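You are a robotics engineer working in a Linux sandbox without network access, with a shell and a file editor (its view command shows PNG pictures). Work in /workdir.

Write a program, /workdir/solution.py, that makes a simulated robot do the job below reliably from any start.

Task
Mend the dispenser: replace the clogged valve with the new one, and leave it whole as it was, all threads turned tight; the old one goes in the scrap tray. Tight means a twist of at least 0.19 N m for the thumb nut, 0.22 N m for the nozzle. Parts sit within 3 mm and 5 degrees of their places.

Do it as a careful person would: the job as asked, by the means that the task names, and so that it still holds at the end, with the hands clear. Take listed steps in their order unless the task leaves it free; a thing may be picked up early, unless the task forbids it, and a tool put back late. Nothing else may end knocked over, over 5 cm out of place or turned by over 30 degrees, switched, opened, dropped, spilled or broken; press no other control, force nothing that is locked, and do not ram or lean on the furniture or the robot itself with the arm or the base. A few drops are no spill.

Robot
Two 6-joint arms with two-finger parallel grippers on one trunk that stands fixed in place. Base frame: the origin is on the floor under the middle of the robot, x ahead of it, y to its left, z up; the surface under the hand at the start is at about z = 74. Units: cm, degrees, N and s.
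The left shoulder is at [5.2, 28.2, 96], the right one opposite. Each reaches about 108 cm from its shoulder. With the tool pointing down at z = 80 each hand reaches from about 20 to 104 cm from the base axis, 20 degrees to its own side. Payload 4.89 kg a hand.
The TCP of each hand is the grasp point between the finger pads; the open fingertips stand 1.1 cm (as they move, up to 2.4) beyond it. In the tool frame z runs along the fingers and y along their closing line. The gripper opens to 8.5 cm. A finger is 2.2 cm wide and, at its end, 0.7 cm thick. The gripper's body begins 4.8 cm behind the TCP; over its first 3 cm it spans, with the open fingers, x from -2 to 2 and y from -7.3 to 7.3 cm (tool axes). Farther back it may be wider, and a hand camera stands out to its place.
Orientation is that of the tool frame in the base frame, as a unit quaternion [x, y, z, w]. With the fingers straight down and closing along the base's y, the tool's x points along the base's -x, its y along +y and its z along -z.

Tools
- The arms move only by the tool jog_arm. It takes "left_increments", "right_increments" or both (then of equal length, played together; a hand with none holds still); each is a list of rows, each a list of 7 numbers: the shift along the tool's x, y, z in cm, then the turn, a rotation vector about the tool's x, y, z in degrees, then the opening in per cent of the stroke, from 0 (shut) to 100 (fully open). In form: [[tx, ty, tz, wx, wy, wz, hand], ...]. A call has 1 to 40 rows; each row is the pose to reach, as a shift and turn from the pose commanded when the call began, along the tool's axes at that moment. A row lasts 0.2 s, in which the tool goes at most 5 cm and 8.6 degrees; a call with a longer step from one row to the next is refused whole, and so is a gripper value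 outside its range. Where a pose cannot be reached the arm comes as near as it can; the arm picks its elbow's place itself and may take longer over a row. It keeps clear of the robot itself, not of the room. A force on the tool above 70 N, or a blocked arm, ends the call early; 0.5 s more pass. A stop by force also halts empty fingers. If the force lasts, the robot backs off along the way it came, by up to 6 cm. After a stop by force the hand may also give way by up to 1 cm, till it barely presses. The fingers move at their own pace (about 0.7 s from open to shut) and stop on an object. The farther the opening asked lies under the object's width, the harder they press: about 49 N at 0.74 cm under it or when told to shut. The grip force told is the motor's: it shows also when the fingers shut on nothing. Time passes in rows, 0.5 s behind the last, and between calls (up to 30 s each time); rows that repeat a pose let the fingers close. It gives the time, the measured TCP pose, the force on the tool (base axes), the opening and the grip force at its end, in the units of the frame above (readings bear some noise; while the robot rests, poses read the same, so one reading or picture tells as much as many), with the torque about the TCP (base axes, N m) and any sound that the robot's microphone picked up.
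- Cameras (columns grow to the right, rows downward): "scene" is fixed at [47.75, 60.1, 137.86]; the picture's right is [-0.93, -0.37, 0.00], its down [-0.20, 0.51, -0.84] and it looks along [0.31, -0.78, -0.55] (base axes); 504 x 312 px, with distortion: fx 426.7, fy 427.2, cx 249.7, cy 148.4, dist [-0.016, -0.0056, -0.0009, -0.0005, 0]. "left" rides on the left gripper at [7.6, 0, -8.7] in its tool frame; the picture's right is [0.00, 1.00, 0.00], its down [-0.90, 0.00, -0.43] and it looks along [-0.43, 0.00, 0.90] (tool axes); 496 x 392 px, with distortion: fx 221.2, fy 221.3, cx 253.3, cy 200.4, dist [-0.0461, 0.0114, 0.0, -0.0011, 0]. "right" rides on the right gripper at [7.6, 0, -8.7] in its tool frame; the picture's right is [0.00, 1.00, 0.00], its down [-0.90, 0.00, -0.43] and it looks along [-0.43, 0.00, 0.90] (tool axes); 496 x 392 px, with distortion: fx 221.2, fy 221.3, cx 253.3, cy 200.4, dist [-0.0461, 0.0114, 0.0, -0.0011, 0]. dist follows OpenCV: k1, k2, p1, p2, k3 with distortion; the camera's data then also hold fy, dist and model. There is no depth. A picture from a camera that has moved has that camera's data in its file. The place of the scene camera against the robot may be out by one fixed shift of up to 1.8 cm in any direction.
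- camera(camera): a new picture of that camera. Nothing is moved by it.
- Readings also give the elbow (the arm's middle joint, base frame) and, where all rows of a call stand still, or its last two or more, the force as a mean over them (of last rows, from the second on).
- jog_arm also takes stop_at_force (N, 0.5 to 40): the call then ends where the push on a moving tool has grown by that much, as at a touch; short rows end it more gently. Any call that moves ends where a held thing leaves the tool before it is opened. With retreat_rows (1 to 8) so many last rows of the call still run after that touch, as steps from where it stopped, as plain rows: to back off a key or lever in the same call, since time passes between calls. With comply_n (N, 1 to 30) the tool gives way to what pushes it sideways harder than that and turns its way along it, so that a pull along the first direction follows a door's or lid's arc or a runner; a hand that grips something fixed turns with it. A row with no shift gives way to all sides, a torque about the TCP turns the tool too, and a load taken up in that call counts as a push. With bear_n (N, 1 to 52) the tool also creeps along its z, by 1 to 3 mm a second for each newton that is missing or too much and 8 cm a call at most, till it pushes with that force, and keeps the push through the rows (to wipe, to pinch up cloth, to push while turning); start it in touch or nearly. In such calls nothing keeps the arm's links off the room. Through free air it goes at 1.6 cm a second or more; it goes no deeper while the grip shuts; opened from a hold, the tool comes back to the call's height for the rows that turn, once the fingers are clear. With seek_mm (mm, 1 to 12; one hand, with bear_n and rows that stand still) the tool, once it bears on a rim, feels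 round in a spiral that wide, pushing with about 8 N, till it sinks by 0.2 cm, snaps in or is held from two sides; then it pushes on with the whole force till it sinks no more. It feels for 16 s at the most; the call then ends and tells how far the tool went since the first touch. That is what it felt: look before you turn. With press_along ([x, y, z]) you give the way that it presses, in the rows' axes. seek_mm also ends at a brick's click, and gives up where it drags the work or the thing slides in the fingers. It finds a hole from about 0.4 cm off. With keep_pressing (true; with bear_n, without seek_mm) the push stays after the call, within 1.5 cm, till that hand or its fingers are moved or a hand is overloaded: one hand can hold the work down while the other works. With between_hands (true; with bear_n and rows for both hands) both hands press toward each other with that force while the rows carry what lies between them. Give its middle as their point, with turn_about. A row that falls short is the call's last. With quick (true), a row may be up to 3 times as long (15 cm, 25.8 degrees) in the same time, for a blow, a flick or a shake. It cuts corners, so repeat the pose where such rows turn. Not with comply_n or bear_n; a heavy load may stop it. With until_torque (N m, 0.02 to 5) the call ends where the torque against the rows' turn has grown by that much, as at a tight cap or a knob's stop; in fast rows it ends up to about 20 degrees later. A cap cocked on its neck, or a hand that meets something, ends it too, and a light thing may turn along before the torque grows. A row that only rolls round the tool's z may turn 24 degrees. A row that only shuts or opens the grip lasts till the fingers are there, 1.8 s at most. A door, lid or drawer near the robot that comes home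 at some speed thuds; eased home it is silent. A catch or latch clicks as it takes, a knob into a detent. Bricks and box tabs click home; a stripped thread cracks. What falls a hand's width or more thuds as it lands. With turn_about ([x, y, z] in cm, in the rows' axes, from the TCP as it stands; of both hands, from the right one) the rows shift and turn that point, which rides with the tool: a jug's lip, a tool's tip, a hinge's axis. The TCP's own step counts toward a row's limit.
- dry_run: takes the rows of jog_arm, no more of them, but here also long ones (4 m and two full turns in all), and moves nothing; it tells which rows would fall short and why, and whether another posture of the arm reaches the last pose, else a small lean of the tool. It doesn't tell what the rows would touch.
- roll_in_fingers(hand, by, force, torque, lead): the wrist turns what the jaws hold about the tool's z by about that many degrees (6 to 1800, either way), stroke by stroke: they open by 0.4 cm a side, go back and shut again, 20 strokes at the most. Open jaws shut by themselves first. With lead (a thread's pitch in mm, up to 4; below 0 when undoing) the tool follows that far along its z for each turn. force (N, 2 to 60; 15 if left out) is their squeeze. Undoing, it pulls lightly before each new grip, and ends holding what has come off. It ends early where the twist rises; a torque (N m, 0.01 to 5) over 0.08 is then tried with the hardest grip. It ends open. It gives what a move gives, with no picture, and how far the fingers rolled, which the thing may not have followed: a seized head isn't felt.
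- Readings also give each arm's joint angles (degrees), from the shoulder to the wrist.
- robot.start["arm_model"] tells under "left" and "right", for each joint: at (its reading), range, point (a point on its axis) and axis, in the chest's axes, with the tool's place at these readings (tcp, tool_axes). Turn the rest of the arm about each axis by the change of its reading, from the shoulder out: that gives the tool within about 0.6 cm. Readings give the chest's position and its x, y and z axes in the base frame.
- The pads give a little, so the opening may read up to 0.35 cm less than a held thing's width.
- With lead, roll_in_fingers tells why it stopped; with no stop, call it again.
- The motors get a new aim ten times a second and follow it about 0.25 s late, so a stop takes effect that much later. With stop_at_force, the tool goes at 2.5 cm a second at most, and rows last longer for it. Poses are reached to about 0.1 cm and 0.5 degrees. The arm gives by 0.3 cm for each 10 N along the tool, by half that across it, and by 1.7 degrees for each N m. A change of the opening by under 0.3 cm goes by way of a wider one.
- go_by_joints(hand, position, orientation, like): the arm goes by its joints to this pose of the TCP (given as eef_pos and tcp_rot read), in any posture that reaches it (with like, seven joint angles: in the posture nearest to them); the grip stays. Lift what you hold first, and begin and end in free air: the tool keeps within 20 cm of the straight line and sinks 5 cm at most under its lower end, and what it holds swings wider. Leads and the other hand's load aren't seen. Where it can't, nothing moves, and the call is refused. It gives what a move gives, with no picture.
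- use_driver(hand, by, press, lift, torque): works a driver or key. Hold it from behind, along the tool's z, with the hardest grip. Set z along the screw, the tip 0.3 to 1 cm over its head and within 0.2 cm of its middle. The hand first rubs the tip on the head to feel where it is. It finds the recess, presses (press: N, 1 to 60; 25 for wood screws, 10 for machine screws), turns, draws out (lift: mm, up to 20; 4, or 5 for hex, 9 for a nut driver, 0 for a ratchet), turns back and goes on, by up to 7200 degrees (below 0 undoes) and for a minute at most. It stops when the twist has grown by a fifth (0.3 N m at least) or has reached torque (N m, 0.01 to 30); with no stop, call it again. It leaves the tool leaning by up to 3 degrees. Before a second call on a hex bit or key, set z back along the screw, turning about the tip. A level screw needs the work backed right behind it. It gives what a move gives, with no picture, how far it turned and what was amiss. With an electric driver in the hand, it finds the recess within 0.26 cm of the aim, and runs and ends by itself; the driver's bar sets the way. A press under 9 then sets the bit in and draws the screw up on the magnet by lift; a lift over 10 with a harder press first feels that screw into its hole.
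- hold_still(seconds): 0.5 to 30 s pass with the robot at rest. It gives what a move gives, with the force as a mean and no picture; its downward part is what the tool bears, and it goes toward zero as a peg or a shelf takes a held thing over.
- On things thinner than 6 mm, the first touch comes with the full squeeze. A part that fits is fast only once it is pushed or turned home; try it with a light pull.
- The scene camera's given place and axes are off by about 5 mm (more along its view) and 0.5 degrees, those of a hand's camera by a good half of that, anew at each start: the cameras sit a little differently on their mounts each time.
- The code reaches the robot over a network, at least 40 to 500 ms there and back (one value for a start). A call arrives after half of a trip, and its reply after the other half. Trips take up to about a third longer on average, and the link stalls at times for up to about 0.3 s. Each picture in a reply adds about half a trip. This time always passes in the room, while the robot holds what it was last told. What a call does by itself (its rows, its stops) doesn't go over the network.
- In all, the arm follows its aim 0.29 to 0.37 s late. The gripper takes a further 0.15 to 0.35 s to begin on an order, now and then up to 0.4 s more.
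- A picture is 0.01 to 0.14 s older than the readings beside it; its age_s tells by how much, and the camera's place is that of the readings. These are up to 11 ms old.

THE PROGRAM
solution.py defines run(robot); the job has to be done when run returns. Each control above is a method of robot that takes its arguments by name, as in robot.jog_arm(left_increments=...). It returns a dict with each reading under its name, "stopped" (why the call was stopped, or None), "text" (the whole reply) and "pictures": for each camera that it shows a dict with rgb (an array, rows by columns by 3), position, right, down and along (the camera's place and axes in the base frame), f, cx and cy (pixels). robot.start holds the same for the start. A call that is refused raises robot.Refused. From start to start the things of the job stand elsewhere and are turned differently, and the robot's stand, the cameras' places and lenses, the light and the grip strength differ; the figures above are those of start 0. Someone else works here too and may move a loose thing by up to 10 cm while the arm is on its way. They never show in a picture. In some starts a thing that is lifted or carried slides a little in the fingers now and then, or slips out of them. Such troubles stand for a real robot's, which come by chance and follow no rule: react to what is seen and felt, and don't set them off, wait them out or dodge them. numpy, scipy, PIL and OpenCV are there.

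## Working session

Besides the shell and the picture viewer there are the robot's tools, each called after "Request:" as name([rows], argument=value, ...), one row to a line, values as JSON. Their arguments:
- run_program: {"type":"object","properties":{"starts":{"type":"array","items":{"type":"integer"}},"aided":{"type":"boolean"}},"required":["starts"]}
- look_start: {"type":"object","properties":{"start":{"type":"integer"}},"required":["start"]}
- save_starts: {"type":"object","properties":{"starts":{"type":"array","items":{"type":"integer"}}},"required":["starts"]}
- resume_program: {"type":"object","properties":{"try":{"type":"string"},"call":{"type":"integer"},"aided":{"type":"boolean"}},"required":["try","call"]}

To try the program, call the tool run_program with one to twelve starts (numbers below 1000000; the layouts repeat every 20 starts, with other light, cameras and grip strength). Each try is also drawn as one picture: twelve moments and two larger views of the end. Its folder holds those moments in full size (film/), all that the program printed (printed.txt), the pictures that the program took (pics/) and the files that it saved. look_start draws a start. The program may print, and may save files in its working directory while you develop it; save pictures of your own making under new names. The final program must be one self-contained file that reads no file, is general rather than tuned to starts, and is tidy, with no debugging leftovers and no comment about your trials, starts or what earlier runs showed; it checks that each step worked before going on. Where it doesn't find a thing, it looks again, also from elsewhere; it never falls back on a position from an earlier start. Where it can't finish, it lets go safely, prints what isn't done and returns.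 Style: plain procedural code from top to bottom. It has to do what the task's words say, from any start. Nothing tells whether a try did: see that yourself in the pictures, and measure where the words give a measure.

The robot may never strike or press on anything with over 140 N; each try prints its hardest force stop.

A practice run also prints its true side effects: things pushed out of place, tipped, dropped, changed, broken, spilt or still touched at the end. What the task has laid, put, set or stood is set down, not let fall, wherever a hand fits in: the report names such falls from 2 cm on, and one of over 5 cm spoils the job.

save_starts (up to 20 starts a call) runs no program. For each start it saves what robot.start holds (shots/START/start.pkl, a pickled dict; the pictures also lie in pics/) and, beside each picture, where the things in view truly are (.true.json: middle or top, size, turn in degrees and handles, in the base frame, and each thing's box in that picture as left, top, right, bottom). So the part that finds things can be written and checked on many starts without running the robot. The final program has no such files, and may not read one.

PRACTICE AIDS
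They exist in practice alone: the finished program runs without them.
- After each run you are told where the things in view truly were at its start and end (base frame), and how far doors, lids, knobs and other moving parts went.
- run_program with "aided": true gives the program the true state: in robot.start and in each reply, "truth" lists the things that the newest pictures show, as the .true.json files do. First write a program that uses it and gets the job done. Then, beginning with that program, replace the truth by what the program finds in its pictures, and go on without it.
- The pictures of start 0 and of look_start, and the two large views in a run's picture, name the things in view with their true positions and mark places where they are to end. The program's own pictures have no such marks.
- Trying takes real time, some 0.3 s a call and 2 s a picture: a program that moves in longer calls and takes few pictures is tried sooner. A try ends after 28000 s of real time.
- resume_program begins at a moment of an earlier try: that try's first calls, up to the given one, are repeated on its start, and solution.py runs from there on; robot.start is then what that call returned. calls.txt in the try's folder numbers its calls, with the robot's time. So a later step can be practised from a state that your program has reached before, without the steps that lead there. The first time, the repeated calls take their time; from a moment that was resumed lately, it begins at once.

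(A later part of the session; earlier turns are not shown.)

```bash
cd /workdir; sed -n 800,1200p dev/sol.py; cat dev/wrap.py dev/mk.sh dev/sab.py dev/off.py
```

```text
def start_thread(part):
    """Turns the held part back, then forward with a light push, until a pull shows that the thread has taken."""
    z = job.aim[2]
    for attempt in range(3):
        play(rolled(roll_limit(1), z))
        play(rolled(job.aim[3], z - 0.1 * (attempt + 1)))
        turn(part, roll_limit(-1), until_torque=0.15)
        play(rolled(job.aim[3], z - 0.1 - part.pitch))
        if not comes_free():
            return
    raise Mishap('its thread does not take')


def tighten(part, z):
    """Runs the part down with a light grip, then turns it slowly with the hardest grip until it has its twist."""
    for _ in range(12):
        regrip(part, roll_limit(1), z, 0.6)
        if turn(part, roll_limit(-1), until_torque=0.1):
            for _ in range(2):
                regrip(part, max(job.aim[3], roll_limit(-1) + 60), z, OPEN)
                if turn(part, job.aim[3] - 59, 1.5, until_torque=part.twist):
                    return
    raise Mishap('it does not get tight')


# ---------------------------------------------------------------- picking and placing

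def choose_grip(part, yaw):
    """The best grip that has room: its aim, the span between the fingers, their opening and the lean to set it down with.

    A part that has toppled is best taken so that leaning the hand stands it up again. Where there is no room
    for a proper grip, any grip will do to take the part to a bare place first.
    """
    azimuth, tilt = part.pose[3:]
    frame, leans = attitude(part.pose), np.arange(-30, 31, 5)
    centre = part.pose[:3]
    point = centre + frame[:, 2] * (part.grip - part.height / 2)
    top = max((centre + frame[:, 2] * (height - part.height / 2))[2] for height in part.band)
    around, along = yaw + np.arange(0, 360, 15), [azimuth, azimuth + 180]
    if not part.round:
        ways = [(point + shift * frame[:, 0], part.width, along, leans, False, 25 * abs(shift)) for shift in (0, 3, -3, 6, -6)]
    elif is_upright(part):
        ways = [(point, part.width, around, leans, False, 0)]
    else:
        lying = tilt < 172
        ways = [(point, part.width, around if not lying else along, leans, False, 100)]
        if lying:
            ways.append((centre, part.height, [azimuth + 90, azimuth - 90], leans, False, 150))
        if part is not job.old_valve:
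            ways.append((point, part.width, around if not lying else along[1:], (-30, -25, -20, -15), True, 0))
    grips = []
    for point, span, yaws, leans, righting, cost in ways:
        aims = aims_at(point, [0, 0, tip_length(span) - 0.85], yaws, leans)
        costs = cost + abs(aims[:, 4] + 20 * righting) + abs(aims[:, 3] - yaw) / 30
        spare = top + point[2] - centre[2] - (frame[2, 2] * (part.grip - part.height / 2) if span == part.width else 0)
        spare = min(spare - 0.3 - (point[2] - 0.85), 1.2)
        for slack, extra in ((1.6, 0), (0.7, 20)):
            total, aim = roomiest(aims, costs + extra, hand_points(span + slack, span), spare, part)
            if aim is not None:
                lean = min(70, aim[4] + tilt) if righting else aim[4]
                if not part.round:
                    lean -= tilt * np.cos(np.radians(aim[3] - azimuth))
                grips.append((total, SimpleNamespace(aim=aim, span=span, opening=span + slack, lean=lean, proper=cost == 0)))
    if not grips:
        raise Mishap('there is no room to take hold of it')
    return min(grips, key=lambda grip: grip[0])[1]


def pick(part):
    """Takes the part from where it is, off its thread and pin if it is on them."""
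    on_pin = is_on_pin(part)
    yaw = job.aim[3] if part.pitch or part.name == 'diffuser' else job.heading - 180
    grip = choose_grip(part, yaw)
    if not part.fitted:
        travel(grip.aim + 7 * UP, OPEN)
        view = look()
        if not on_pin and not confirm(part, view):
            raise Mishap('it is not where it was')
        if on_pin:
            part.pose[:2] = part.home
        grip = choose_grip(part, grip.aim[3])
    travel(grip.aim, grip.opening)
    if feel(grip.aim[2], 5, 0.45):
        raise Mishap('the fingers met something')
    set_fingers(0)
    if abs(job.now['left_finger_gap'] - grip.span) > 0.35:
        set_fingers(grip.opening)
        raise Mishap('the fingers did not close on it')
    part.fitted = False
    part.span, part.lean = grip.span, grip.lean
    part.offset = (part.pose[:3] - grip.aim[:3]) @ tool_frame(grip.aim)
    part.body = (surface(part, part.pose) - grip.aim[:3]) @ tool_frame(grip.aim)
    part.steady = is_upright(part)
    part.ready = part is job.old_valve or part.steady and grip.proper and abs(grip.lean) < (16 if part is job.new_valve else 3)
    if on_pin and part.pitch:
        unscrew(part)
    job.held = part
    if on_pin and feel(job.table + part.pin + 0.3 + part.offset[2] + part.height / 2, 10, 0.45):
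        let_go()
        raise Mishap('it does not come off its pin')


def lower_and_release(part, aim):
    """Carries the part over the aim, lowers it until it is borne, and opens the fingers."""
    travel(aim + 2 * UP)
    if not feel(aim[2] - 1.5, 3) or tcp()[2] > aim[2] + 1:
        raise Mishap('it did not meet its support where it should')
    place = tcp() + tool_axes() @ part.offset
    part.pose = np.array([*place[:2], job.table + part.height / 2, job.aim[3], 0])
    let_go()


def set_aside(part):
    """Sets the held part down on a bare place, upright if the grip allows."""
    here, steep = tcp(), abs(part.lean) > 35
    plate = rectangle(job.plate_spot, (17, 5.5), job.heading) if job.plate.fitted else None
    for room in (5.5, 8, 11) if part.steady else (8, 11):
        spot = free_spot(here, room, 0 if part.round else 12, plate)
        yaws = job.aim[3] + np.arange(0, 360, 15) if part.round else [job.heading, job.heading + 180]
        if steep:
            yaws = bearing(spot) + np.array([90, 70, 110, 50, -90, -70, -110, -50])
        aims = aims_at(np.array([*spot, job.table]), part.offset, yaws, [part.lean])
        points = np.vstack([hand_points(part.span), hand_points(part.span + 1.2)])
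        if len(aims):
            aims[:, 2] = lowest(np.full(GRID.shape[:2], job.table), aims, points)
        aim = roomiest(aims, abs(aims[:, 3] - (yaws[0] if steep else job.aim[3])) / 30, points, 0.15)[1]
        if aim is not None:
            lower_and_release(part, aim)
            part.lost = not part.steady or not confirm(part, peer(part.pose[:3], job.aim[3], 14))
            return
    raise Unfinished(f'there is no room to set the {part.name} down')


def scrap(part):
    """Sets the held valve down in the tray, where the tray is seen to be now."""
    if not confirm(job.tray, peer(job.tray.pose[:3], bearing(job.tray.pose), 17)):
        set_aside(part)
        search(job.tray)
        return
    floor = np.array([*job.tray.pose[:2], job.table + 0.4])
    aims = aims_at(floor, part.offset, job.aim[3] + np.arange(0, 360, 15), part.lean + np.arange(-25, 26, 5))
    points = np.vstack([hand_points(part.span), hand_points(part.span + 1.2)])
    if len(aims):
        aims[:, 2] = lowest(np.full(GRID.shape[:2], floor[2]), aims, points)
    aim = roomiest(aims, abs(aims[:, 3] - job.aim[3]) / 30 + abs(aims[:, 4] - part.lean), points, 0.15)[1]
    if aim is None:
        raise Unfinished('the scrap tray is out of reach')
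    lower_and_release(part, aim)
    part.lost = True


def fit(part):
    """Puts the held part onto its pin or into its socket, and tightens it if it has a thread."""
    goal = home_pose(part, part.thread)
    across = [job.heading - 180, job.heading]
    yaws = job.aim[3] + np.arange(0, 360, 15) if part.seat == NUT['seat'] else across
    aims = aims_at(goal, part.offset, yaws, [part.lean if part is job.new_valve else 0])
    if not len(aims):
        part.ready = False
        return
    aim = aims[abs(aims[:, 3] - job.aim[3]).argmin()]
    travel(aim)
    for attempt in range(4):
        if not feel(aim[2] - 1, 5):
            raise Mishap('it did not meet its seat')
        if tcp()[2] < aim[2] + (0.75 if attempt or not part.pitch else 0.45):
            break
        play([job.aim] * 2, bear_n=6, seek_mm=4)
        play([job.aim + 0.2 * UP])
    else:
        raise Mishap('it does not go onto its place')
    part.pose = goal
    if part.pitch:
        start_thread(part)
        job.held = None
        tighten(part, aim[2] - part.thread + 0.15)
    job.held = None
    set_fingers(part.span + 1.2)
    part.pose = home_pose(part)
    part.fitted = is_seated(part)
    part.lost = not part.fitted


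def is_aside(part):
    return is_upright(part) and part.pose[2] - part.height / 2 < job.table + 0.3 and apart(part.pose, job.centre) > 6


def is_scrapped(part):
    inside = (part.pose[:3] - job.tray.pose[:3]) @ attitude(job.tray.pose)
    return bool(np.all(abs(inside) < [4.8, 3.8, 1.6]))


def is_fitted(part):
    return part.fitted


def bring(part, place, arrived):
    """Picks and places the part until it is seen to have arrived, and finds it again whenever it gets away."""
    trouble, misses = 'it would not stay', []
    for _ in range(20):
        try:
            if job.held:
                set_aside(part)
            elif part.lost:
                search(part, ruled_out=[pose for pose in misses if sum(apart(pose, other) < 1 for other in misses) > 2])
            elif arrived(part):
                return
            else:
                pick(part)
                if part.ready:
                    place(part)
        except Mishap as mishap:
            trouble = mishap
            if not job.held:
                misses += [] if part.pose is None else [part.pose]
                part.lost, part.fitted = True, False
                job.now = job.robot.hold_still(seconds=1.5)
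    raise Unfinished(f'the {part.name} could not be handled: {trouble}')


# ---------------------------------------------------------------- the job

def begin(robot):
    vars(job).clear()
    job.robot, job.now, job.held, job.gap = robot, robot.start, None, OPEN
    job.aim, job.frame = measured_aim(), tool_axes()
    joints = np.array(robot.start['arm_model']['left']['point']) @ robot.start['chest axes'] + robot.start['chest position']
    job.base, job.shoulder = joints[:2]
    job.table, job.mount, job.shift, job.cast, job.centre = 74.0, np.zeros(6), np.zeros(3), None, None
    job.bare, job.backdrop = np.zeros(GRID.shape[:2], bool), np.zeros(GRID.shape[:2], np.float32)
    job.parts = [new_thing(kind) for kind in (NOZZLE, DIFFUSER, NUT, NUT, PLATE, OLD_VALVE, NEW_VALVE)]
    job.plate, job.old_valve, job.new_valve = job.parts[4:]
    job.tray, job.kept_valves = new_thing(TRAY), []


def clear_right_arm():
    start = job.robot.start
    shift = (np.array([42, -58, 115]) - start['right_eef_pos']) @ Rotation.from_quat(start['right_tcp_rot']).as_matrix()
    shares = np.linspace(0, 1, int(np.linalg.norm(shift) / 3) + 2)[1:]
    job.now = job.robot.jog_arm(right_increments=[[*map(float, shift * share), 0, 0, 0, 100] for share in shares])


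def note_dispenser():
    for part, at in zip(job.parts, (0, 0, STUD_AT, -STUD_AT, 0)):
        part.home, part.fitted = on_axis(at), True
        part.pose = home_pose(part)
    job.kept_valves = [on_axis(at) for at in (-SOCKET_AT, SOCKET_AT)]


def take_stock():
    clear_right_arm()
    views = survey()
    map_table(views)
    note_dispenser()
    touch_table()
    calibrate()
    note_dispenser()
    search(job.tray, views)
    search(job.new_valve, views)
    job.plate_spot = free_spot(job.centre, 5.5, 12)


def take_apart():
    for part in job.parts[:5]:
        bring(part, set_aside, is_aside)


def scrap_old_valve():
    at = find_clogged_socket()
    job.old_valve.home = job.new_valve.home = on_axis(at)
    job.old_valve.pose, job.old_valve.fitted = home_pose(job.old_valve), True
    job.kept_valves = [on_axis(-at)]
    if not confirm(job.tray, peer(job.tray.pose[:3], bearing(job.tray.pose), 17)):
        search(job.tray)
    bring(job.old_valve, scrap, is_scrapped)


def put_together():
    for part in [job.new_valve, *job.parts[4::-1]]:
        bring(part, fit, is_fitted)


def withdraw():
    """Sets down what the hand still holds, and lifts the open hand clear."""
    if job.held:
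        try:
            set_aside(job.held)
        except (Mishap, Unfinished, job.robot.Refused):
            if job.held:
                feel(job.table, 3)
                let_go()
    glide([np.array([*job.aim[:2], max(job.aim[2], job.table + 24), *job.aim[3:]])])
    set_fingers(OPEN)


def run(robot):
    begin(robot)
    steps = [(take_stock, 'finding the things'), (take_apart, 'taking the dispenser apart'),
             (scrap_old_valve, 'putting the clogged valve in the scrap tray'),
             (put_together, 'fitting the new valve and putting the dispenser together')]
    try:
        while steps:
            steps[0][0]()
            steps.pop(0)
        print('The valve is replaced, and the dispenser is whole and tight.')
    except (Mishap, Unfinished, robot.Refused) as trouble:
        print(f'Stopped, since {trouble}. Not done: {"; ".join(text for _, text in steps)}.')
    try:
        withdraw()
    except (Mishap, robot.Refused) as trouble:
        print(f'The hand could not be lifted clear: {trouble}.')


# ======== practice wrapper
import pickle, sys, time, traceback
np.set_printoptions(suppress=True, precision=2, linewidth=200)
dbg = SimpleNamespace(n=0, truth=[], last={}, t0=time.time())
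def log(*a):
    with open('log.txt', 'a') as f: print(*a, file=f)
def where():
    f, names = sys._getframe(2), []
    while f and f.f_code.co_name != 'run':
        if f.f_code.co_name not in ('play', 'traced', '<listcomp>', '<genexpr>', 'call'): names.append(f.f_code.co_name)
        f = f.f_back
    names = [n for n in names if n not in ('bring', 'take_stock', 'take_apart', 'put_together', 'scrap_old_valve', '_run', 'glide')]
    return '<'.join(names[:3])
def true_of(name, near):
    c = [t for t in dbg.truth if t['name'] == name]
    return min(c, key=lambda t: np.linalg.norm(np.array(t['centre']) - near[:3])) if c else None
def short(t): return t and '%s %s y%s t%s' % (t['name'], t['centre'], t['yaw'], t['tilt'])
class Proxy:
    def __init__(s, r): s.r, s.start, s.Refused = r, r.start, r.Refused
    def __getattr__(s, name):
        def call(**kw):
            r = getattr(s.r, name)(**kw); dbg.n += 1; dbg.truth = r.get('truth', [])
            if name == 'camera':
                state = {k: v for k, v in vars(job).items() if k in ('table', 'mount', 'shift', 'cast', 'centre', 'heading')}
                pickle.dump(dict(pic=r['pictures']['left'], truth=dbg.truth, tcp=tcp(), axes=tool_axes(), held=bool(job.held), state=state, poses=[p.pose for p in job.parts] + [job.tray.pose]),
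                            open('s%03d_%s.pkl' % (dbg.n, where().replace('<', '-').replace('_', '')), 'wb'))
                log(dbg.n, 'PIC', where())
            elif 'left_eef_pos' in r:
                p = np.array(r['left_eef_pos']); a = Rotation.from_quat(r['left_tcp_rot']).as_matrix(); j = r['left_joint angles']; e = ''
                if job.held:
                    t = true_of(job.held.name, p)
                    if t: e = 'INHAND %s t%s' % (a.T @ (np.array(t['centre']) - p) - job.held.offset, t['tilt'])
                extra = [l[:110] for l in r['text'].split('\n') if l and not l.startswith(('left_', 'right_', 't:', 'chest', 'left joints', 'right joints', 'stopped'))]
                log(dbg.n, where(), r['t'], p, 'y%.0f l%.0f j7 %.0f' % (angle_of(a[:, 1]) - 90, np.degrees(np.arctan2(a[2, 0], -a[2, 2])), j[6]), 'F', r['left_wrist_force'], 'g', r['left_finger_gap'],
                    (r['stopped'] or '').replace('stopped in ', 'STOP ').replace('(left hand)', '')[:50], extra or '', e)
            for t in dbg.truth:
                if t['name'] in ('scrap tray', 'leaflet', 'water valve') or 'plug' in t['name']:
                    c = np.array(t['centre'])
                    if t['name'] in dbg.last and np.linalg.norm(c - dbg.last[t['name']]) > .15: log('   MOVED', short(t), dbg.last[t['name']])
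                    dbg.last[t['name']] = c
            return r
        return call
def trace(name, show):
    inner = globals()[name]
    def traced(*a, **k):
        out = inner(*a, **k); text = show(out, *a)
        if text: log('   ' + text)
        return out
    globals()[name] = traced
def _mishap(s, text):
    Exception.__init__(s, text); log('   MISHAP', text); dbg.mishaps = getattr(dbg, 'mishaps', 0) + 1
    if dbg.mishaps == 9: raise Unfinished('too many mishaps for practice')
Mishap.__init__ = _mishap
Unfinished.__init__ = lambda s, text: (Exception.__init__(s, text), log('   UNFINISHED', text))[0]
trace('identify', lambda o, views, th, g: 'IDENT %s %s %.2f | %s' % (th.name, o[0], o[1], short(true_of(th.name, o[0]))))
trace('likely_poses', lambda o, v, th, p: 'LIKELY %s %s' % (th.name, ' '.join('%.2f%s' % (val, q.round(0).astype(int)) for val, q in o[:3])))
trace('confirm', lambda o, th, v: 'CONFIRM %s %s %s | %s' % (o, th.name, th.pose, short(true_of(th.name, th.pose))))
trace('is_seated', lambda o, th: 'SEATED %s %s | %s' % (o, th.name, short(true_of(th.name, th.pose))))
trace('choose_grip', lambda o, th, y: 'GRIP %s %s open %.1f down %.0f %s' % (th.name, o.aim, o.opening, o.lean, o.proper))
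trace('calibrate', lambda o: 'CALIB table %.2f mount %s %s D %s %.2f | %s' % (job.table, job.mount[:3], np.degrees(job.mount[3:]), job.centre, job.heading, short(true_of('nozzle', np.r_[job.centre, 85]))))
trace('tighten', lambda o, th, z: 'TIGHT %s' % short(true_of(th.name, th.pose)))
_run = run
def run(robot):
    try: _run(Proxy(robot))
    except Exception: log('   CRASH', traceback.format_exc()); print(traceback.format_exc()[-600:])
    log('   END real %.0f cpu %.0f' % (time.time() - dbg.t0, time.process_time()))
#!/bin/bash
cd /workdir; cat dev/sol.py dev/wrap.py "$@" > solution.py; python3 -m py_compile solution.py && echo ok

# ======== sabotage practice
VALVES = {0: (93.3, 17.1), 1: (73.2, 25.3), 2: (73.7, 30.2), 3: (72.5, 14.6), 4: (82.0, 18.3), 5: (87.0, 24.2), 6: (77.2, -4.7), 7: (63.6, 19.9), 8: (69.6, 31.9), 9: (77.4, 4.5), 10: (74.4, 18.0), 11: (78.6, -1.2), 12: (80.6, 19.5), 13: (50.4, 16.0), 14: (74.8, -12.2), 15: (65.1, 20.6), 16: (72.9, 18.9), 17: (76.9, 20.8), 18: (72.3, 0.4), 19: (78.3, 18.2)}
def layout():
    v = true_of('new valve', np.zeros(3))['centre']
    return min(VALVES, key=lambda k: np.hypot(VALVES[k][0] - v[0], VALVES[k][1] - v[1]))
_proposals = proposals
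def proposals(view, thing, ruled_out):
    out = _proposals(view, thing, ruled_out)
    if not dbg.guide or thing.round and thing.name == 'xx': return out
    others = [p.pose for p in job.parts if p is not thing and p.name == thing.name and p.pose is not None]
    c = [t for t in dbg.truth if t['name'] == thing.name and all(apart(np.array(t['centre']), o) > 1 for o in others)]
    good = [p for p in out if any(np.linalg.norm(p[:3] - t['centre']) < 1.5 for t in c)]
    log('   PROPOSED', len(out), 'first right' if good and good[0] is out[0] else 'some right' if good else 'none right', [short(t) for t in c])
    return good[:1] or [np.array([*t['centre'], t['yaw'], min(thing.rests, key=lambda r: abs(r - t['tilt']))]) for t in c][:1]
_choose = choose_grip
def choose_grip(part, yaw):
    if not dbg.topple: return _choose(part, yaw)
    if not is_upright(part):
        keep = part.pose.copy(); part.pose[3] += 180; part.pose[4] = 180 - part.pose[4]
        try: g = _choose(part, yaw)
        finally: part.pose = keep
        return g
    g = _choose(part, yaw); g.lean = 70; g.proper = False
    if part.height < 2:
        point = part.pose[:3] + [0, 0, part.grip - part.height / 2]
        aims = aims_at(point, [0, 0, tip_length(g.span) - .85], yaw + np.arange(0, 360, 15), [-20])
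        g.aim = roomiest(aims, abs(aims[:, 3] - yaw) / 30, hand_points(g.opening, g.span), 1, part)[1]
    return g
def topple(part):
    log('   TOPPLE', part.name); dbg.topple = True
    try:
        pick(part); dbg.topple = False; part.steady = False; set_aside(part)
    except Mishap: pass
    dbg.topple = False
    if job.held: let_go()
    job.robot.hold_still(seconds=1.5); search(part)
_take_apart = take_apart
def take_apart():
    dbg.guide = dbg.layout in SABOTAGE
    if not dbg.guide: return _take_apart()
    for k, part in enumerate(job.parts[:4]):
        bring(part, set_aside, is_aside)
        topple(part)
        if k in (1, 3) and dbg.layout % 2 and 60 < part.pose[4] < 130: topple(part)
        bring(part, set_aside, is_aside)
    part = job.new_valve; topple(part)
    if dbg.layout % 3 == 0 and 60 < part.pose[4] < 130: topple(part)
    bring(part, set_aside, is_aside)
    raise Unfinished('practice over')
_survey = survey
def survey():
    v = _survey(); dbg.truth = [t for t in job.robot.start['truth'] + dbg.truth]; dbg.layout = layout(); log('   LAYOUT', dbg.layout); return v
dbg.topple = dbg.guide = False
import sys,pickle,glob,time; sys.path.insert(0,'dev')
from sol import *
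import sol
np.set_printoptions(suppress=True,precision=2,linewidth=200)
START=pickle.load(open('shots/0/start.pkl','rb'))
def fresh(d=None):
    begin(SimpleNamespace(start=START))
    if d:
        M=pickle.load(open('dev/mounts.pkl','rb'))[d]; job.mount,job.cast,job.shift=M[0][:6],M[1],M[2]
def load(f,held=None):
    D=pickle.load(open(f,'rb')); job.held=held; v=prepare(D['pic']); job.held=None; v.truth=D['truth']; v.tcp=D['tcp']; v.axes=D['axes']; v.f=f
    seen,plain=plain_cells(v); job.bare[seen]=plain[seen]; return v
def tr(v,name): return [t for t in v.truth if t['name']==name]
def mapimg():
    h=heights()-job.table
    im=np.dstack([job.bare*120+40*(job.inland>0)]*3).astype(np.uint8)
    im[h>0]=cv2.applyColorMap((h*9).clip(0,255).astype(np.uint8),cv2.COLORMAP_JET)[h>0]
    return im
def turn(im): return np.ascontiguousarray(im.transpose(1,0,2)[::-1,::-1])
def sheet(ims,cols,out='/tmp/m.png'):
    ims=list(ims)
    while len(ims)%cols: ims.append(ims[0]*0)
    cv2.imwrite(out,np.vstack([np.hstack(ims[i:i+cols]) for i in range(0,len(ims),cols)]))
def load2(f):
    D=pickle.load(open(f,'rb')); vars(job).update(D['state'])
    job.held=D['held'] or None; v=prepare(D['pic']); job.held=None; v.truth=D['truth']; v.tcp=D['tcp']; v.axes=D['axes']; v.f=f; v.poses=D['poses']
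    seen,plain=plain_cells(v); job.bare[seen]=plain[seen]; return v
def restore(v):
    note_dispenser()
    for p,q in zip(job.parts+[job.tray],v.poses): p.pose=None if q is None else q.copy()
```

View /workdir/start0/pics/000_scene.png

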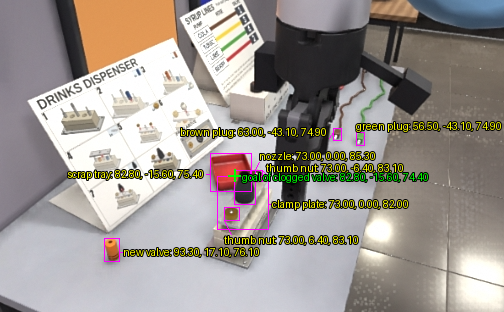

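```bash
cd /workdir; ls runs | tail -30; ls runs/019_start0 | head -80; cat dev/o3.py dev/pk.py dev/lg.sh; ls shots | wc -l
```

```text
014_start0
014_start1
014_start10
014_start11
014_start12
014_start13
014_start2
014_start4
014_start6
014_start7
014_start8
014_start9
015_start1
016_start4
017_start0
017_start6
018_start0
018_start12
019_start0
019_start1
019_start12
019_start14
019_start16
019_start17
019_start18
019_start19
019_start3
019_start5
019_start7
019_start9
calls.txt
film
film.png
log.txt
pics
printed.txt
s003_look-survey-survey.pkl
s005_look-survey-survey.pkl
s010_look-peer-calibrate.pkl
s012_look-peer-calibrate.pkl
s014_look-peer-calibrate.pkl
s016_look-peer-calibrate.pkl
s018_look-peer-calibrate.pkl
s020_look-peer-examine.pkl
s022_look-peer-examine.pkl
s024_look-peer-examine.pkl
s026_look-peer-examine.pkl
s046_look-peer-setaside.pkl
s055_look-peer-setaside.pkl
s087_look-peer-setaside.pkl
s119_look-peer-setaside.pkl
s128_look-peer-setaside.pkl
s130_look-peer-findcloggedsocket.pkl
s132_look-peer.pkl
s138_look-peer-scrap.pkl
s143_look-peer-search.pkl
s145_look-peer-examine.pkl
s147_look-peer-examine.pkl
s149_look-pick.pkl
s157_look-peer-isseated.pkl
s159_look-pick.pkl
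s170_look-peer-isseated.pkl
s172_look-pick.pkl
s199_look-peer-isseated.pkl
s201_look-pick.pkl
s228_look-peer-isseated.pkl
s230_look-pick.pkl
s238_look-peer-isseated.pkl
s240_look-pick.pkl
s259_look-peer-isseated.pkl
solution.py
from off import *
ims=[]
for d in sys.argv[1:]:
    fresh(); fs=sorted(glob.glob(d+'/s*.pkl')); vs=[load2(f) for f in fs if 'survey' in f]
    c=pickle.load(open(fs[len(vs)+1],'rb'))['state']; job.centre,job.heading=c['centre'],c['heading']
    map_table(vs); note_dispenser()
    ims+=[cv2.resize(v.picture['rgb'][::-1,::-1,::-1],(455,385)) for v in vs[:2]]+[cv2.resize(turn(np.dstack([plain_cells(v)[1]*200]*3).astype(np.uint8)),(455,385)) for v in vs[1:2]]+[cv2.resize(turn(mapimg()),(455,385))]
sheet(ims,4)
# usage: pk.py out cols scale [crop=x0,y0,x1,y1] files...   (pictures turned 180 deg)
import sys,pickle,cv2,numpy as np
out,cols,sc=sys.argv[1],int(sys.argv[2]),float(sys.argv[3]); fs=sys.argv[4:]; crop=None
if fs[0].startswith('crop='): crop=list(map(int,fs[0][5:].split(','))); fs=fs[1:]
ims=[]
for f in fs:
    i=pickle.load(open(f,'rb'))['pic']['rgb'][::-1,::-1,::-1]
    if crop: i=i[crop[1]:crop[3],crop[0]:crop[2]]
    i=cv2.resize(np.ascontiguousarray(i),None,fx=sc,fy=sc,interpolation=cv2.INTER_CUBIC)
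    cv2.putText(i,f.split('/')[-2].split('start')[-1]+' '+f.split('/')[-1][:-4],(3,14),0,0.45,(0,255,255),1); ims.append(i)
while len(ims)%cols: ims.append(ims[0]*0)
cv2.imwrite(out,np.vstack([np.hstack(ims[i:i+cols]) for i in range(0,len(ims),cols)]))
#!/bin/bash
# usage: lg.sh runprefix pattern width
for d in /workdir/runs/$1*; do echo == $(basename $d); grep -E "$2" $d/log.txt | sed -E "s/'size': \[[^]]*\], //g; s/, 'foot_top_z[^}]*//g; s/stopped in row/row/; s/\(left hand\)//; s/the force on the tool changed by[a-z ;]*/FORCE /; s/the torque grew[a-z ;]*/TORQUE /; s/'(name|centre)': //g; s/ +/ /g" | cut -c1-${3:-200}; done
20
```

```bash
cd /workdir; python3 dev/o3.py runs/019_start7 runs/019_start16 runs/019_start19 runs/019_start3; cat dev/o1.py; ls runs/014_start0 | head -30; cat shots/0/pics/*scene*.true.json | head -c 2500
```

```text
from off import *
ims=[]
for d in sorted(glob.glob('runs/014_start*')):
    fresh(); t0=time.time()
    vs=[load(d+'/s003_survey.pkl'),load(d+'/s005_disp.pkl')]
    D=np.array(tr(vs[0],'nozzle')[0]['centre'][:2]); out=[find_dispenser(v) for v in vs]
    b=max(out,key=lambda e:e[0]); job.centre,job.heading=b[1:]
    t1=time.time(); map_table(vs); note_dispenser()
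    s='%s disp %s err %s head %.1f t%.1f'%(d[-7:],[round(o[0],2) for o in out],job.centre-D,job.heading,t1-t0)
    for th in (job.tray,job.new_valve):
        T=[t for v in vs for t in tr(v,th.name)]; t1=time.time()
        for v in vs:
            region=(job.inland>0)&(job.backdrop<4)&(apart(GRID,job.centre)<37)
            L=likely_poses(v,th,scattered_poses(v,th,region,heights(but=th),th.rests))[:2]
            s+=' | %s '%th.name[:3]+' '.join('%.2f(%.1f t%d)'%(val,np.linalg.norm(p[:3]-T[0]['centre']),p[4]) for val,p in L)
        s+=' t%.1f'%(time.time()-t1)
        th.pose=np.array([*T[0]['centre'],T[0]['yaw'],0])
    print(s)
    job.plate_spot=free_spot(job.centre,5.5,12); im=mapimg()
    k=rectangle(job.plate_spot,(17,5.5),job.heading); cv2.polylines(im,[cells_of(k)],True,(255,255,255))
    for p in job.parts[:4]:
        sp=free_spot(p.pose,5.5,0,k); p.pose=np.array([*sp,job.table+p.height/2,0,0]); cv2.circle(im,tuple(cells_of(sp).tolist()),int(p.width/2/CELL),(0,255,255),-1)
    ims.append(cv2.resize(turn(im),None,fx=.7,fy=.7))
sheet(ims,4)
calls.txt
film
film.png
log.txt
pics
printed.txt
s003_survey.pkl
s005_disp.pkl
s007_disp.pkl
s009_disp.pkl
s011_disp.pkl
s013_disp.pkl
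s016_onnozzle.pkl
s032_heldnozzle.pkl
s035_carrynozzle.pkl
s041_laidnozzle.pkl
s043_ondiffuser.pkl
s050_helddiffuser.pkl
s052_carrydiffuser.pkl
s058_laiddiffuser.pkl
s060_onthumbnut.pkl
s088_heldthumbnut.pkl
s091_carrythumbnut.pkl
s097_laidthumbnut.pkl
s099_onthumbnut.pkl
s127_heldthumbnut.pkl
s130_carrythumbnut.pkl
s136_laidthumbnut.pkl
s139_onclampplate.pkl
s146_heldclampplate.pkl
{"time_s": 0.0, "things": [{"name": "new valve", "centre": [93.3, 17.1, 76.1], "size": [2.2, 2.2, 4.2], "yaw": 40.0, "tilt": 0, "foot_top_z": [74.0, 78.2], "box": [104, 238, 119, 261]}, {"name": "clamp plate", "centre": [73.0, 0.0, 82.0], "size": [16.0, 4.4, 0.8], "yaw": -90.0, "tilt": 0, "foot_top_z": [81.6, 82.4], "box": [217, 176, 268, 229]}, {"name": "thumb nut", "centre": [73.0, 6.4, 83.1], "size": [2.6, 2.6, 1.5], "yaw": -90.0, "tilt": 0, "foot_top_z": [82.4, 83.9], "box": [224, 207, 239, 220]}, {"name": "thumb nut", "centre": [73.0, -6.4, 83.1], "size": [2.6, 2.6, 1.5], "yaw": -90.0, "tilt": 0, "foot_top_z": [82.4, 83.9], "box": [250, 170, 262, 181]}, {"name": "nozzle", "centre": [73.0, 0.0, 85.3], "size": [4.0, 4.0, 5.8], "yaw": -90.0, "tilt": 0, "foot_top_z": [82.4, 88.2], "box": [234, 170, 255, 204]}, {"name": "scrap", "top": [82.8, -15.6, 74.4], "size": [10.4, 8.4], "yaw": -55.0}, {"name": "brown plug", "centre": [63.0, -43.1, 74.9], "size": [1.8, 1.8, 4.4], "yaw": 0.0, "tilt": 90, "foot_top_z": [74.0, 75.8], "box": [333, 128, 341, 140]}, {"name": "red plug", "centre": [69.5, -43.1, 74.9], "size": [1.8, 1.8, 4.4], "yaw": 0.0, "tilt": 90, "foot_top_z": [74.0, 75.8]}, {"name": "green plug", "centre": [56.5, -43.1, 74.9], "size": [1.8, 1.8, 4.4], "yaw": 0.0, "tilt": 90, "foot_top_z": [74.0, 75.8], "box": [356, 132, 364, 145]}, {"name": "yellow plug", "centre": [76.0, -43.1, 74.9], "size":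 [1.8, 1.8, 4.4], "yaw": 0.0, "tilt": 90, "foot_top_z": [74.0, 75.8]}, {"name": "scrap tray", "centre": [82.8, -15.6, 75.4], "size": [11.0, 9.0, 2.8], "yaw": -55.0, "tilt": 0, "foot_top_z": [74.0, 76.8], "box": [210, 153, 251, 191]}]}
```

View /tmp/m.png

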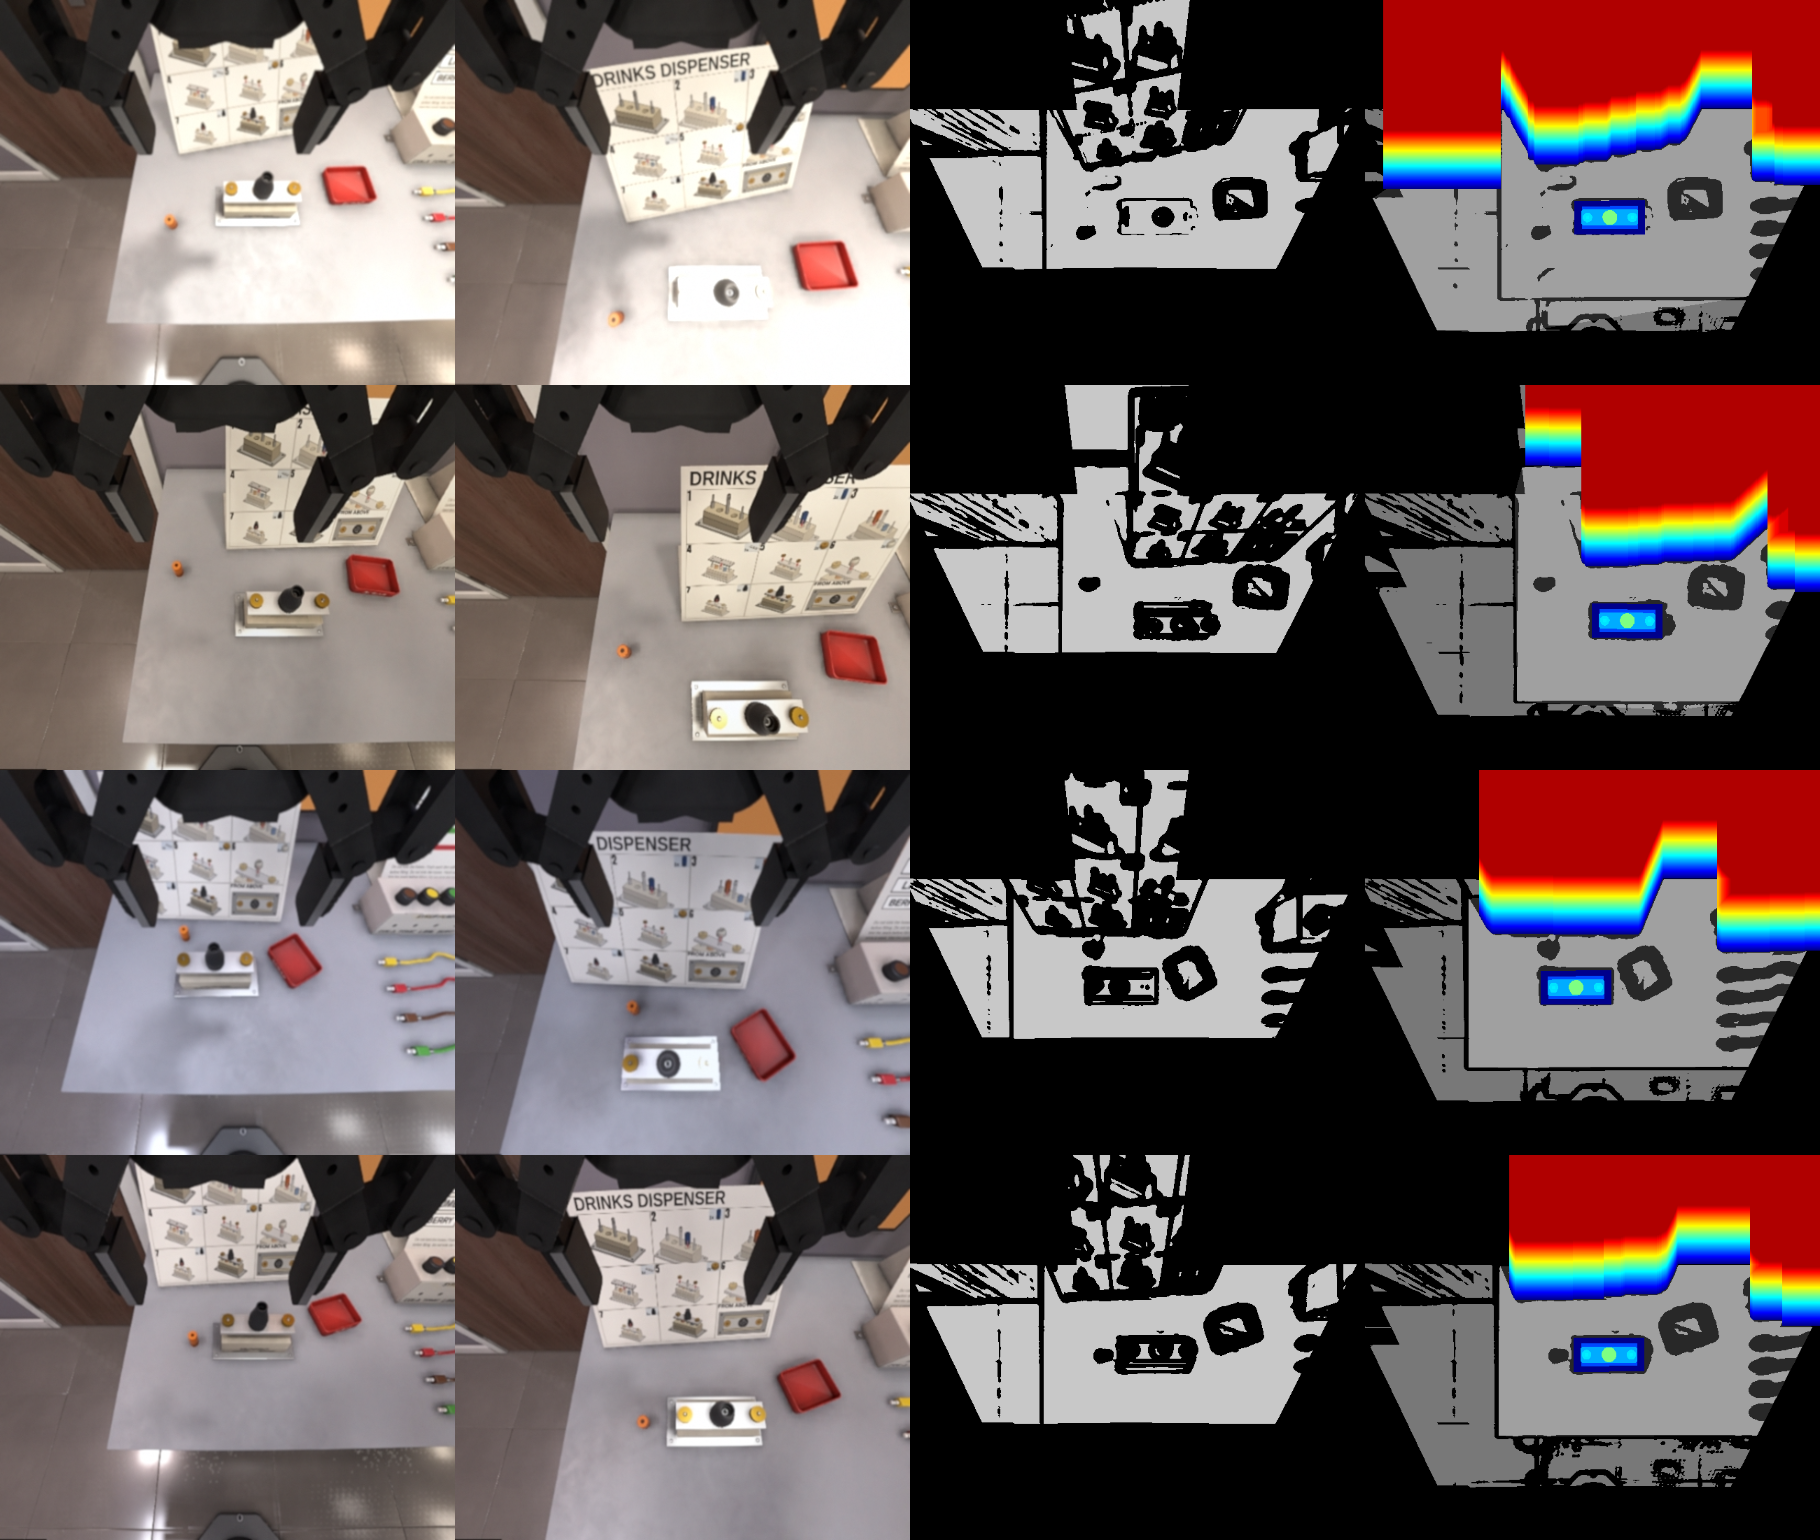

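```bash
cd /workdir; for s in 0 1 12 18 9 19; do echo == $s; grep -E "MISHAP|TIGHT|SEATED|UNFIN|MOVED|END" runs/019_start$s/log.txt | cut -c1-150; done; grep -B4 TIGHT runs/019_start0/log.txt | cut -c1-220
```

```text
== 0
   SEATED True new valve | new valve [73.0, 3.2, 79.5] y-20.0 t0
   SEATED True clamp plate | clamp plate [73.0, 0.1, 82.0] y-89.0 t0
   TIGHT thumb nut [73.0, -6.4, 83.1] y41.0 t0
   SEATED True thumb nut | thumb nut [73.0, -6.4, 83.1] y41.0 t0
   TIGHT thumb nut [73.0, 6.4, 83.1] y38.0 t0
   SEATED True thumb nut | thumb nut [73.0, 6.4, 83.1] y38.0 t0
   SEATED True diffuser | diffuser [73.0, 0.0, 83.3] y-90.0 t0
   TIGHT nozzle [73.0, 0.0, 85.3] y168.0 t0
   SEATED True nozzle | nozzle [73.0, 0.0, 85.3] y168.0 t0
   END real 1007 cpu 25
== 1
   SEATED True new valve | new valve [73.0, 8.2, 79.5] y-159.0 t0
   SEATED True clamp plate | clamp plate [73.0, 4.9, 82.0] y-90.0 t0
   TIGHT thumb nut [73.0, -1.4, 83.1] y37.0 t0
   SEATED True thumb nut | thumb nut [73.0, -1.4, 83.1] y37.0 t0
   TIGHT thumb nut [73.0, 11.4, 83.1] y154.0 t0
   SEATED True thumb nut | thumb nut [73.0, 11.4, 83.1] y154.0 t0
   SEATED True diffuser | diffuser [73.0, 4.9, 83.3] y-91.0 t0
   TIGHT nozzle [73.0, 5.0, 85.3] y159.0 t0
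   SEATED True nozzle | nozzle [73.0, 5.0, 85.3] y160.0 t0
   END real 996 cpu 26
== 12
   SEATED True new valve | new valve [58.0, 3.2, 79.5] y-111.0 t0
   SEATED True clamp plate | clamp plate [58.0, 0.0, 82.0] y-90.0 t0
   TIGHT thumb nut [58.0, -6.4, 83.1] y36.0 t0
   SEATED True thumb nut | thumb nut [58.0, -6.4, 83.1] y36.0 t0
   TIGHT thumb nut [58.0, 6.4, 83.1] y37.0 t0
   SEATED True thumb nut | thumb nut [58.0, 6.4, 83.1] y37.0 t0
   SEATED True diffuser | diffuser [57.9, 0.0, 83.3] y-89.0 t0
   TIGHT nozzle [58.0, 0.0, 85.3] y-3.0 t0
   SEATED True nozzle | nozzle [58.0, 0.0, 85.3] y-3.0 t0
   END real 992 cpu 28
== 18
   SEATED True new valve | new valve [73.0, 18.2, 79.5] y65.0 t0
   SEATED True clamp plate | clamp plate [73.0, 15.0, 82.0] y-90.0 t0
   TIGHT thumb nut [73.0, 8.6, 83.1] y41.0 t0
   SEATED True thumb nut | thumb nut [73.0, 8.6, 83.1] y41.0 t0
   TIGHT thumb nut [73.0, 21.4, 83.1] y38.0 t0
   SEATED True thumb nut | thumb nut [73.0, 21.4, 83.1] y38.0 t0
   SEATED True diffuser | diffuser [73.0, 15.0, 83.3] y-90.0 t0
   TIGHT nozzle [73.0, 15.0, 85.3] y174.0 t0
   SEATED True nozzle | nozzle [73.0, 15.0, 85.3] y174.0 t0
   END real 1070 cpu 26
== 9
   SEATED True new valve | new valve [68.0, 3.2, 79.5] y-78.0 t0
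   SEATED True clamp plate | clamp plate [68.0, 0.0, 82.0] y-90.0 t0
   MISHAP it slipped out of the fingers
   MISHAP it does not get tight
   MISHAP it did not meet its seat
   MISHAP it does not get tight
   MISHAP it did not meet its seat
   MISHAP it does not get tight
   TIGHT thumb nut [68.0, -6.4, 83.1] y52.0 t0
   SEATED True thumb nut | thumb nut [68.0, -6.4, 83.1] y52.0 t0
   MISHAP it is not where it was
   MISHAP it slipped out of the fingers
   MISHAP it did not meet its support where it should
   UNFINISHED too many mishaps for practice
   MISHAP it did not meet its support where it should
   END real 1897 cpu 57
== 19
   UNFINISHED the clogged valve could not be handled: it would not stay
   END real 884 cpu 44
193 regrip<tighten<fit 573.3 [72.99 -6.37 85.28] y-220 l0 j7 166 F [-0.1, 0.8, 0.6] g 2.56   
194 turn<tighten<fit 575.9 [73.   -6.37 85.23] y-50 l0 j7 -24 F [-1.2, 1.5, 0.6] g 2.51 STOP row 11 : the torque grew by the amount asked;  
195 regrip<tighten<fit 579.0 [73.   -6.37 85.24] y-50 l0 j7 -24 F [-0.2, 0.2, -0.6] g 2.51   
196 turn<tighten<fit 585.0 [73.01 -6.36 85.24] y-65 l0 j7 -38 F [0.6, -0.3, 0.6] g 2.51 STOP row 11 : the torque grew by the amount asked;  
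   TIGHT thumb nut [73.0, -6.4, 83.1] y41.0 t0
--
222 regrip<tighten<fit 673.7 [72.97  6.46 85.26] y-212 l0 j7 166 F [0.6, 0.4, 0.7] g 2.51   
223 turn<tighten<fit 676.5 [72.98  6.44 85.21] y-53 l0 j7 -35 F [0.5, 0.5, 0.6] g 2.51 STOP row 11 : the torque grew by the amount asked;  
224 regrip<tighten<fit 679.5 [72.98  6.44 85.22] y-53 l0 j7 -35 F [-0.3, 0.3, 0.1] g 2.51   
225 turn<tighten<fit 685.5 [72.99  6.44 85.21] y-67 l0 j7 -50 F [-0.5, -0.3, 0.5] g 2.51 STOP row 11 : the torque grew by the amount asked;  
   TIGHT thumb nut [73.0, 6.4, 83.1] y38.0 t0
--
253 regrip<tighten<fit 758.7 [72.98  0.05 85.18] y-216 l-0 j7 166 F [1.3, -0.6, -0.3] g 3.92   
254 turn<tighten<fit 760.3 [73.02  0.05 85.15] y72 l-0 j7 94 F [1.0, -1.0, 0.2] g 3.95 STOP row 5 : the torque grew by the amount asked;   
255 regrip<tighten<fit 763.7 [73.02  0.04 85.25] y73 l-0 j7 95 F [2.3, -0.8, 1.3] g 3.95   
256 turn<tighten<fit 766.6 [73.03  0.06 85.23] y64 l-0 j7 86 F [2.1, 0.4, -0.5] g 3.87 STOP row 8 : the torque grew by the amount asked;   
   TIGHT nozzle [73.0, 0.0, 85.3] y168.0 t0
```

```bash
cd /workdir; python3 dev/pk.py /tmp/m.png 4 0.9 runs/019_start0/s128* runs/019_start0/s159* runs/019_start0/s170* runs/019_start0/s055* runs/019_start0/s230* runs/019_start0/s238* runs/019_start0/s199* runs/019_start0/s259*
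```

```text
(no output)
```

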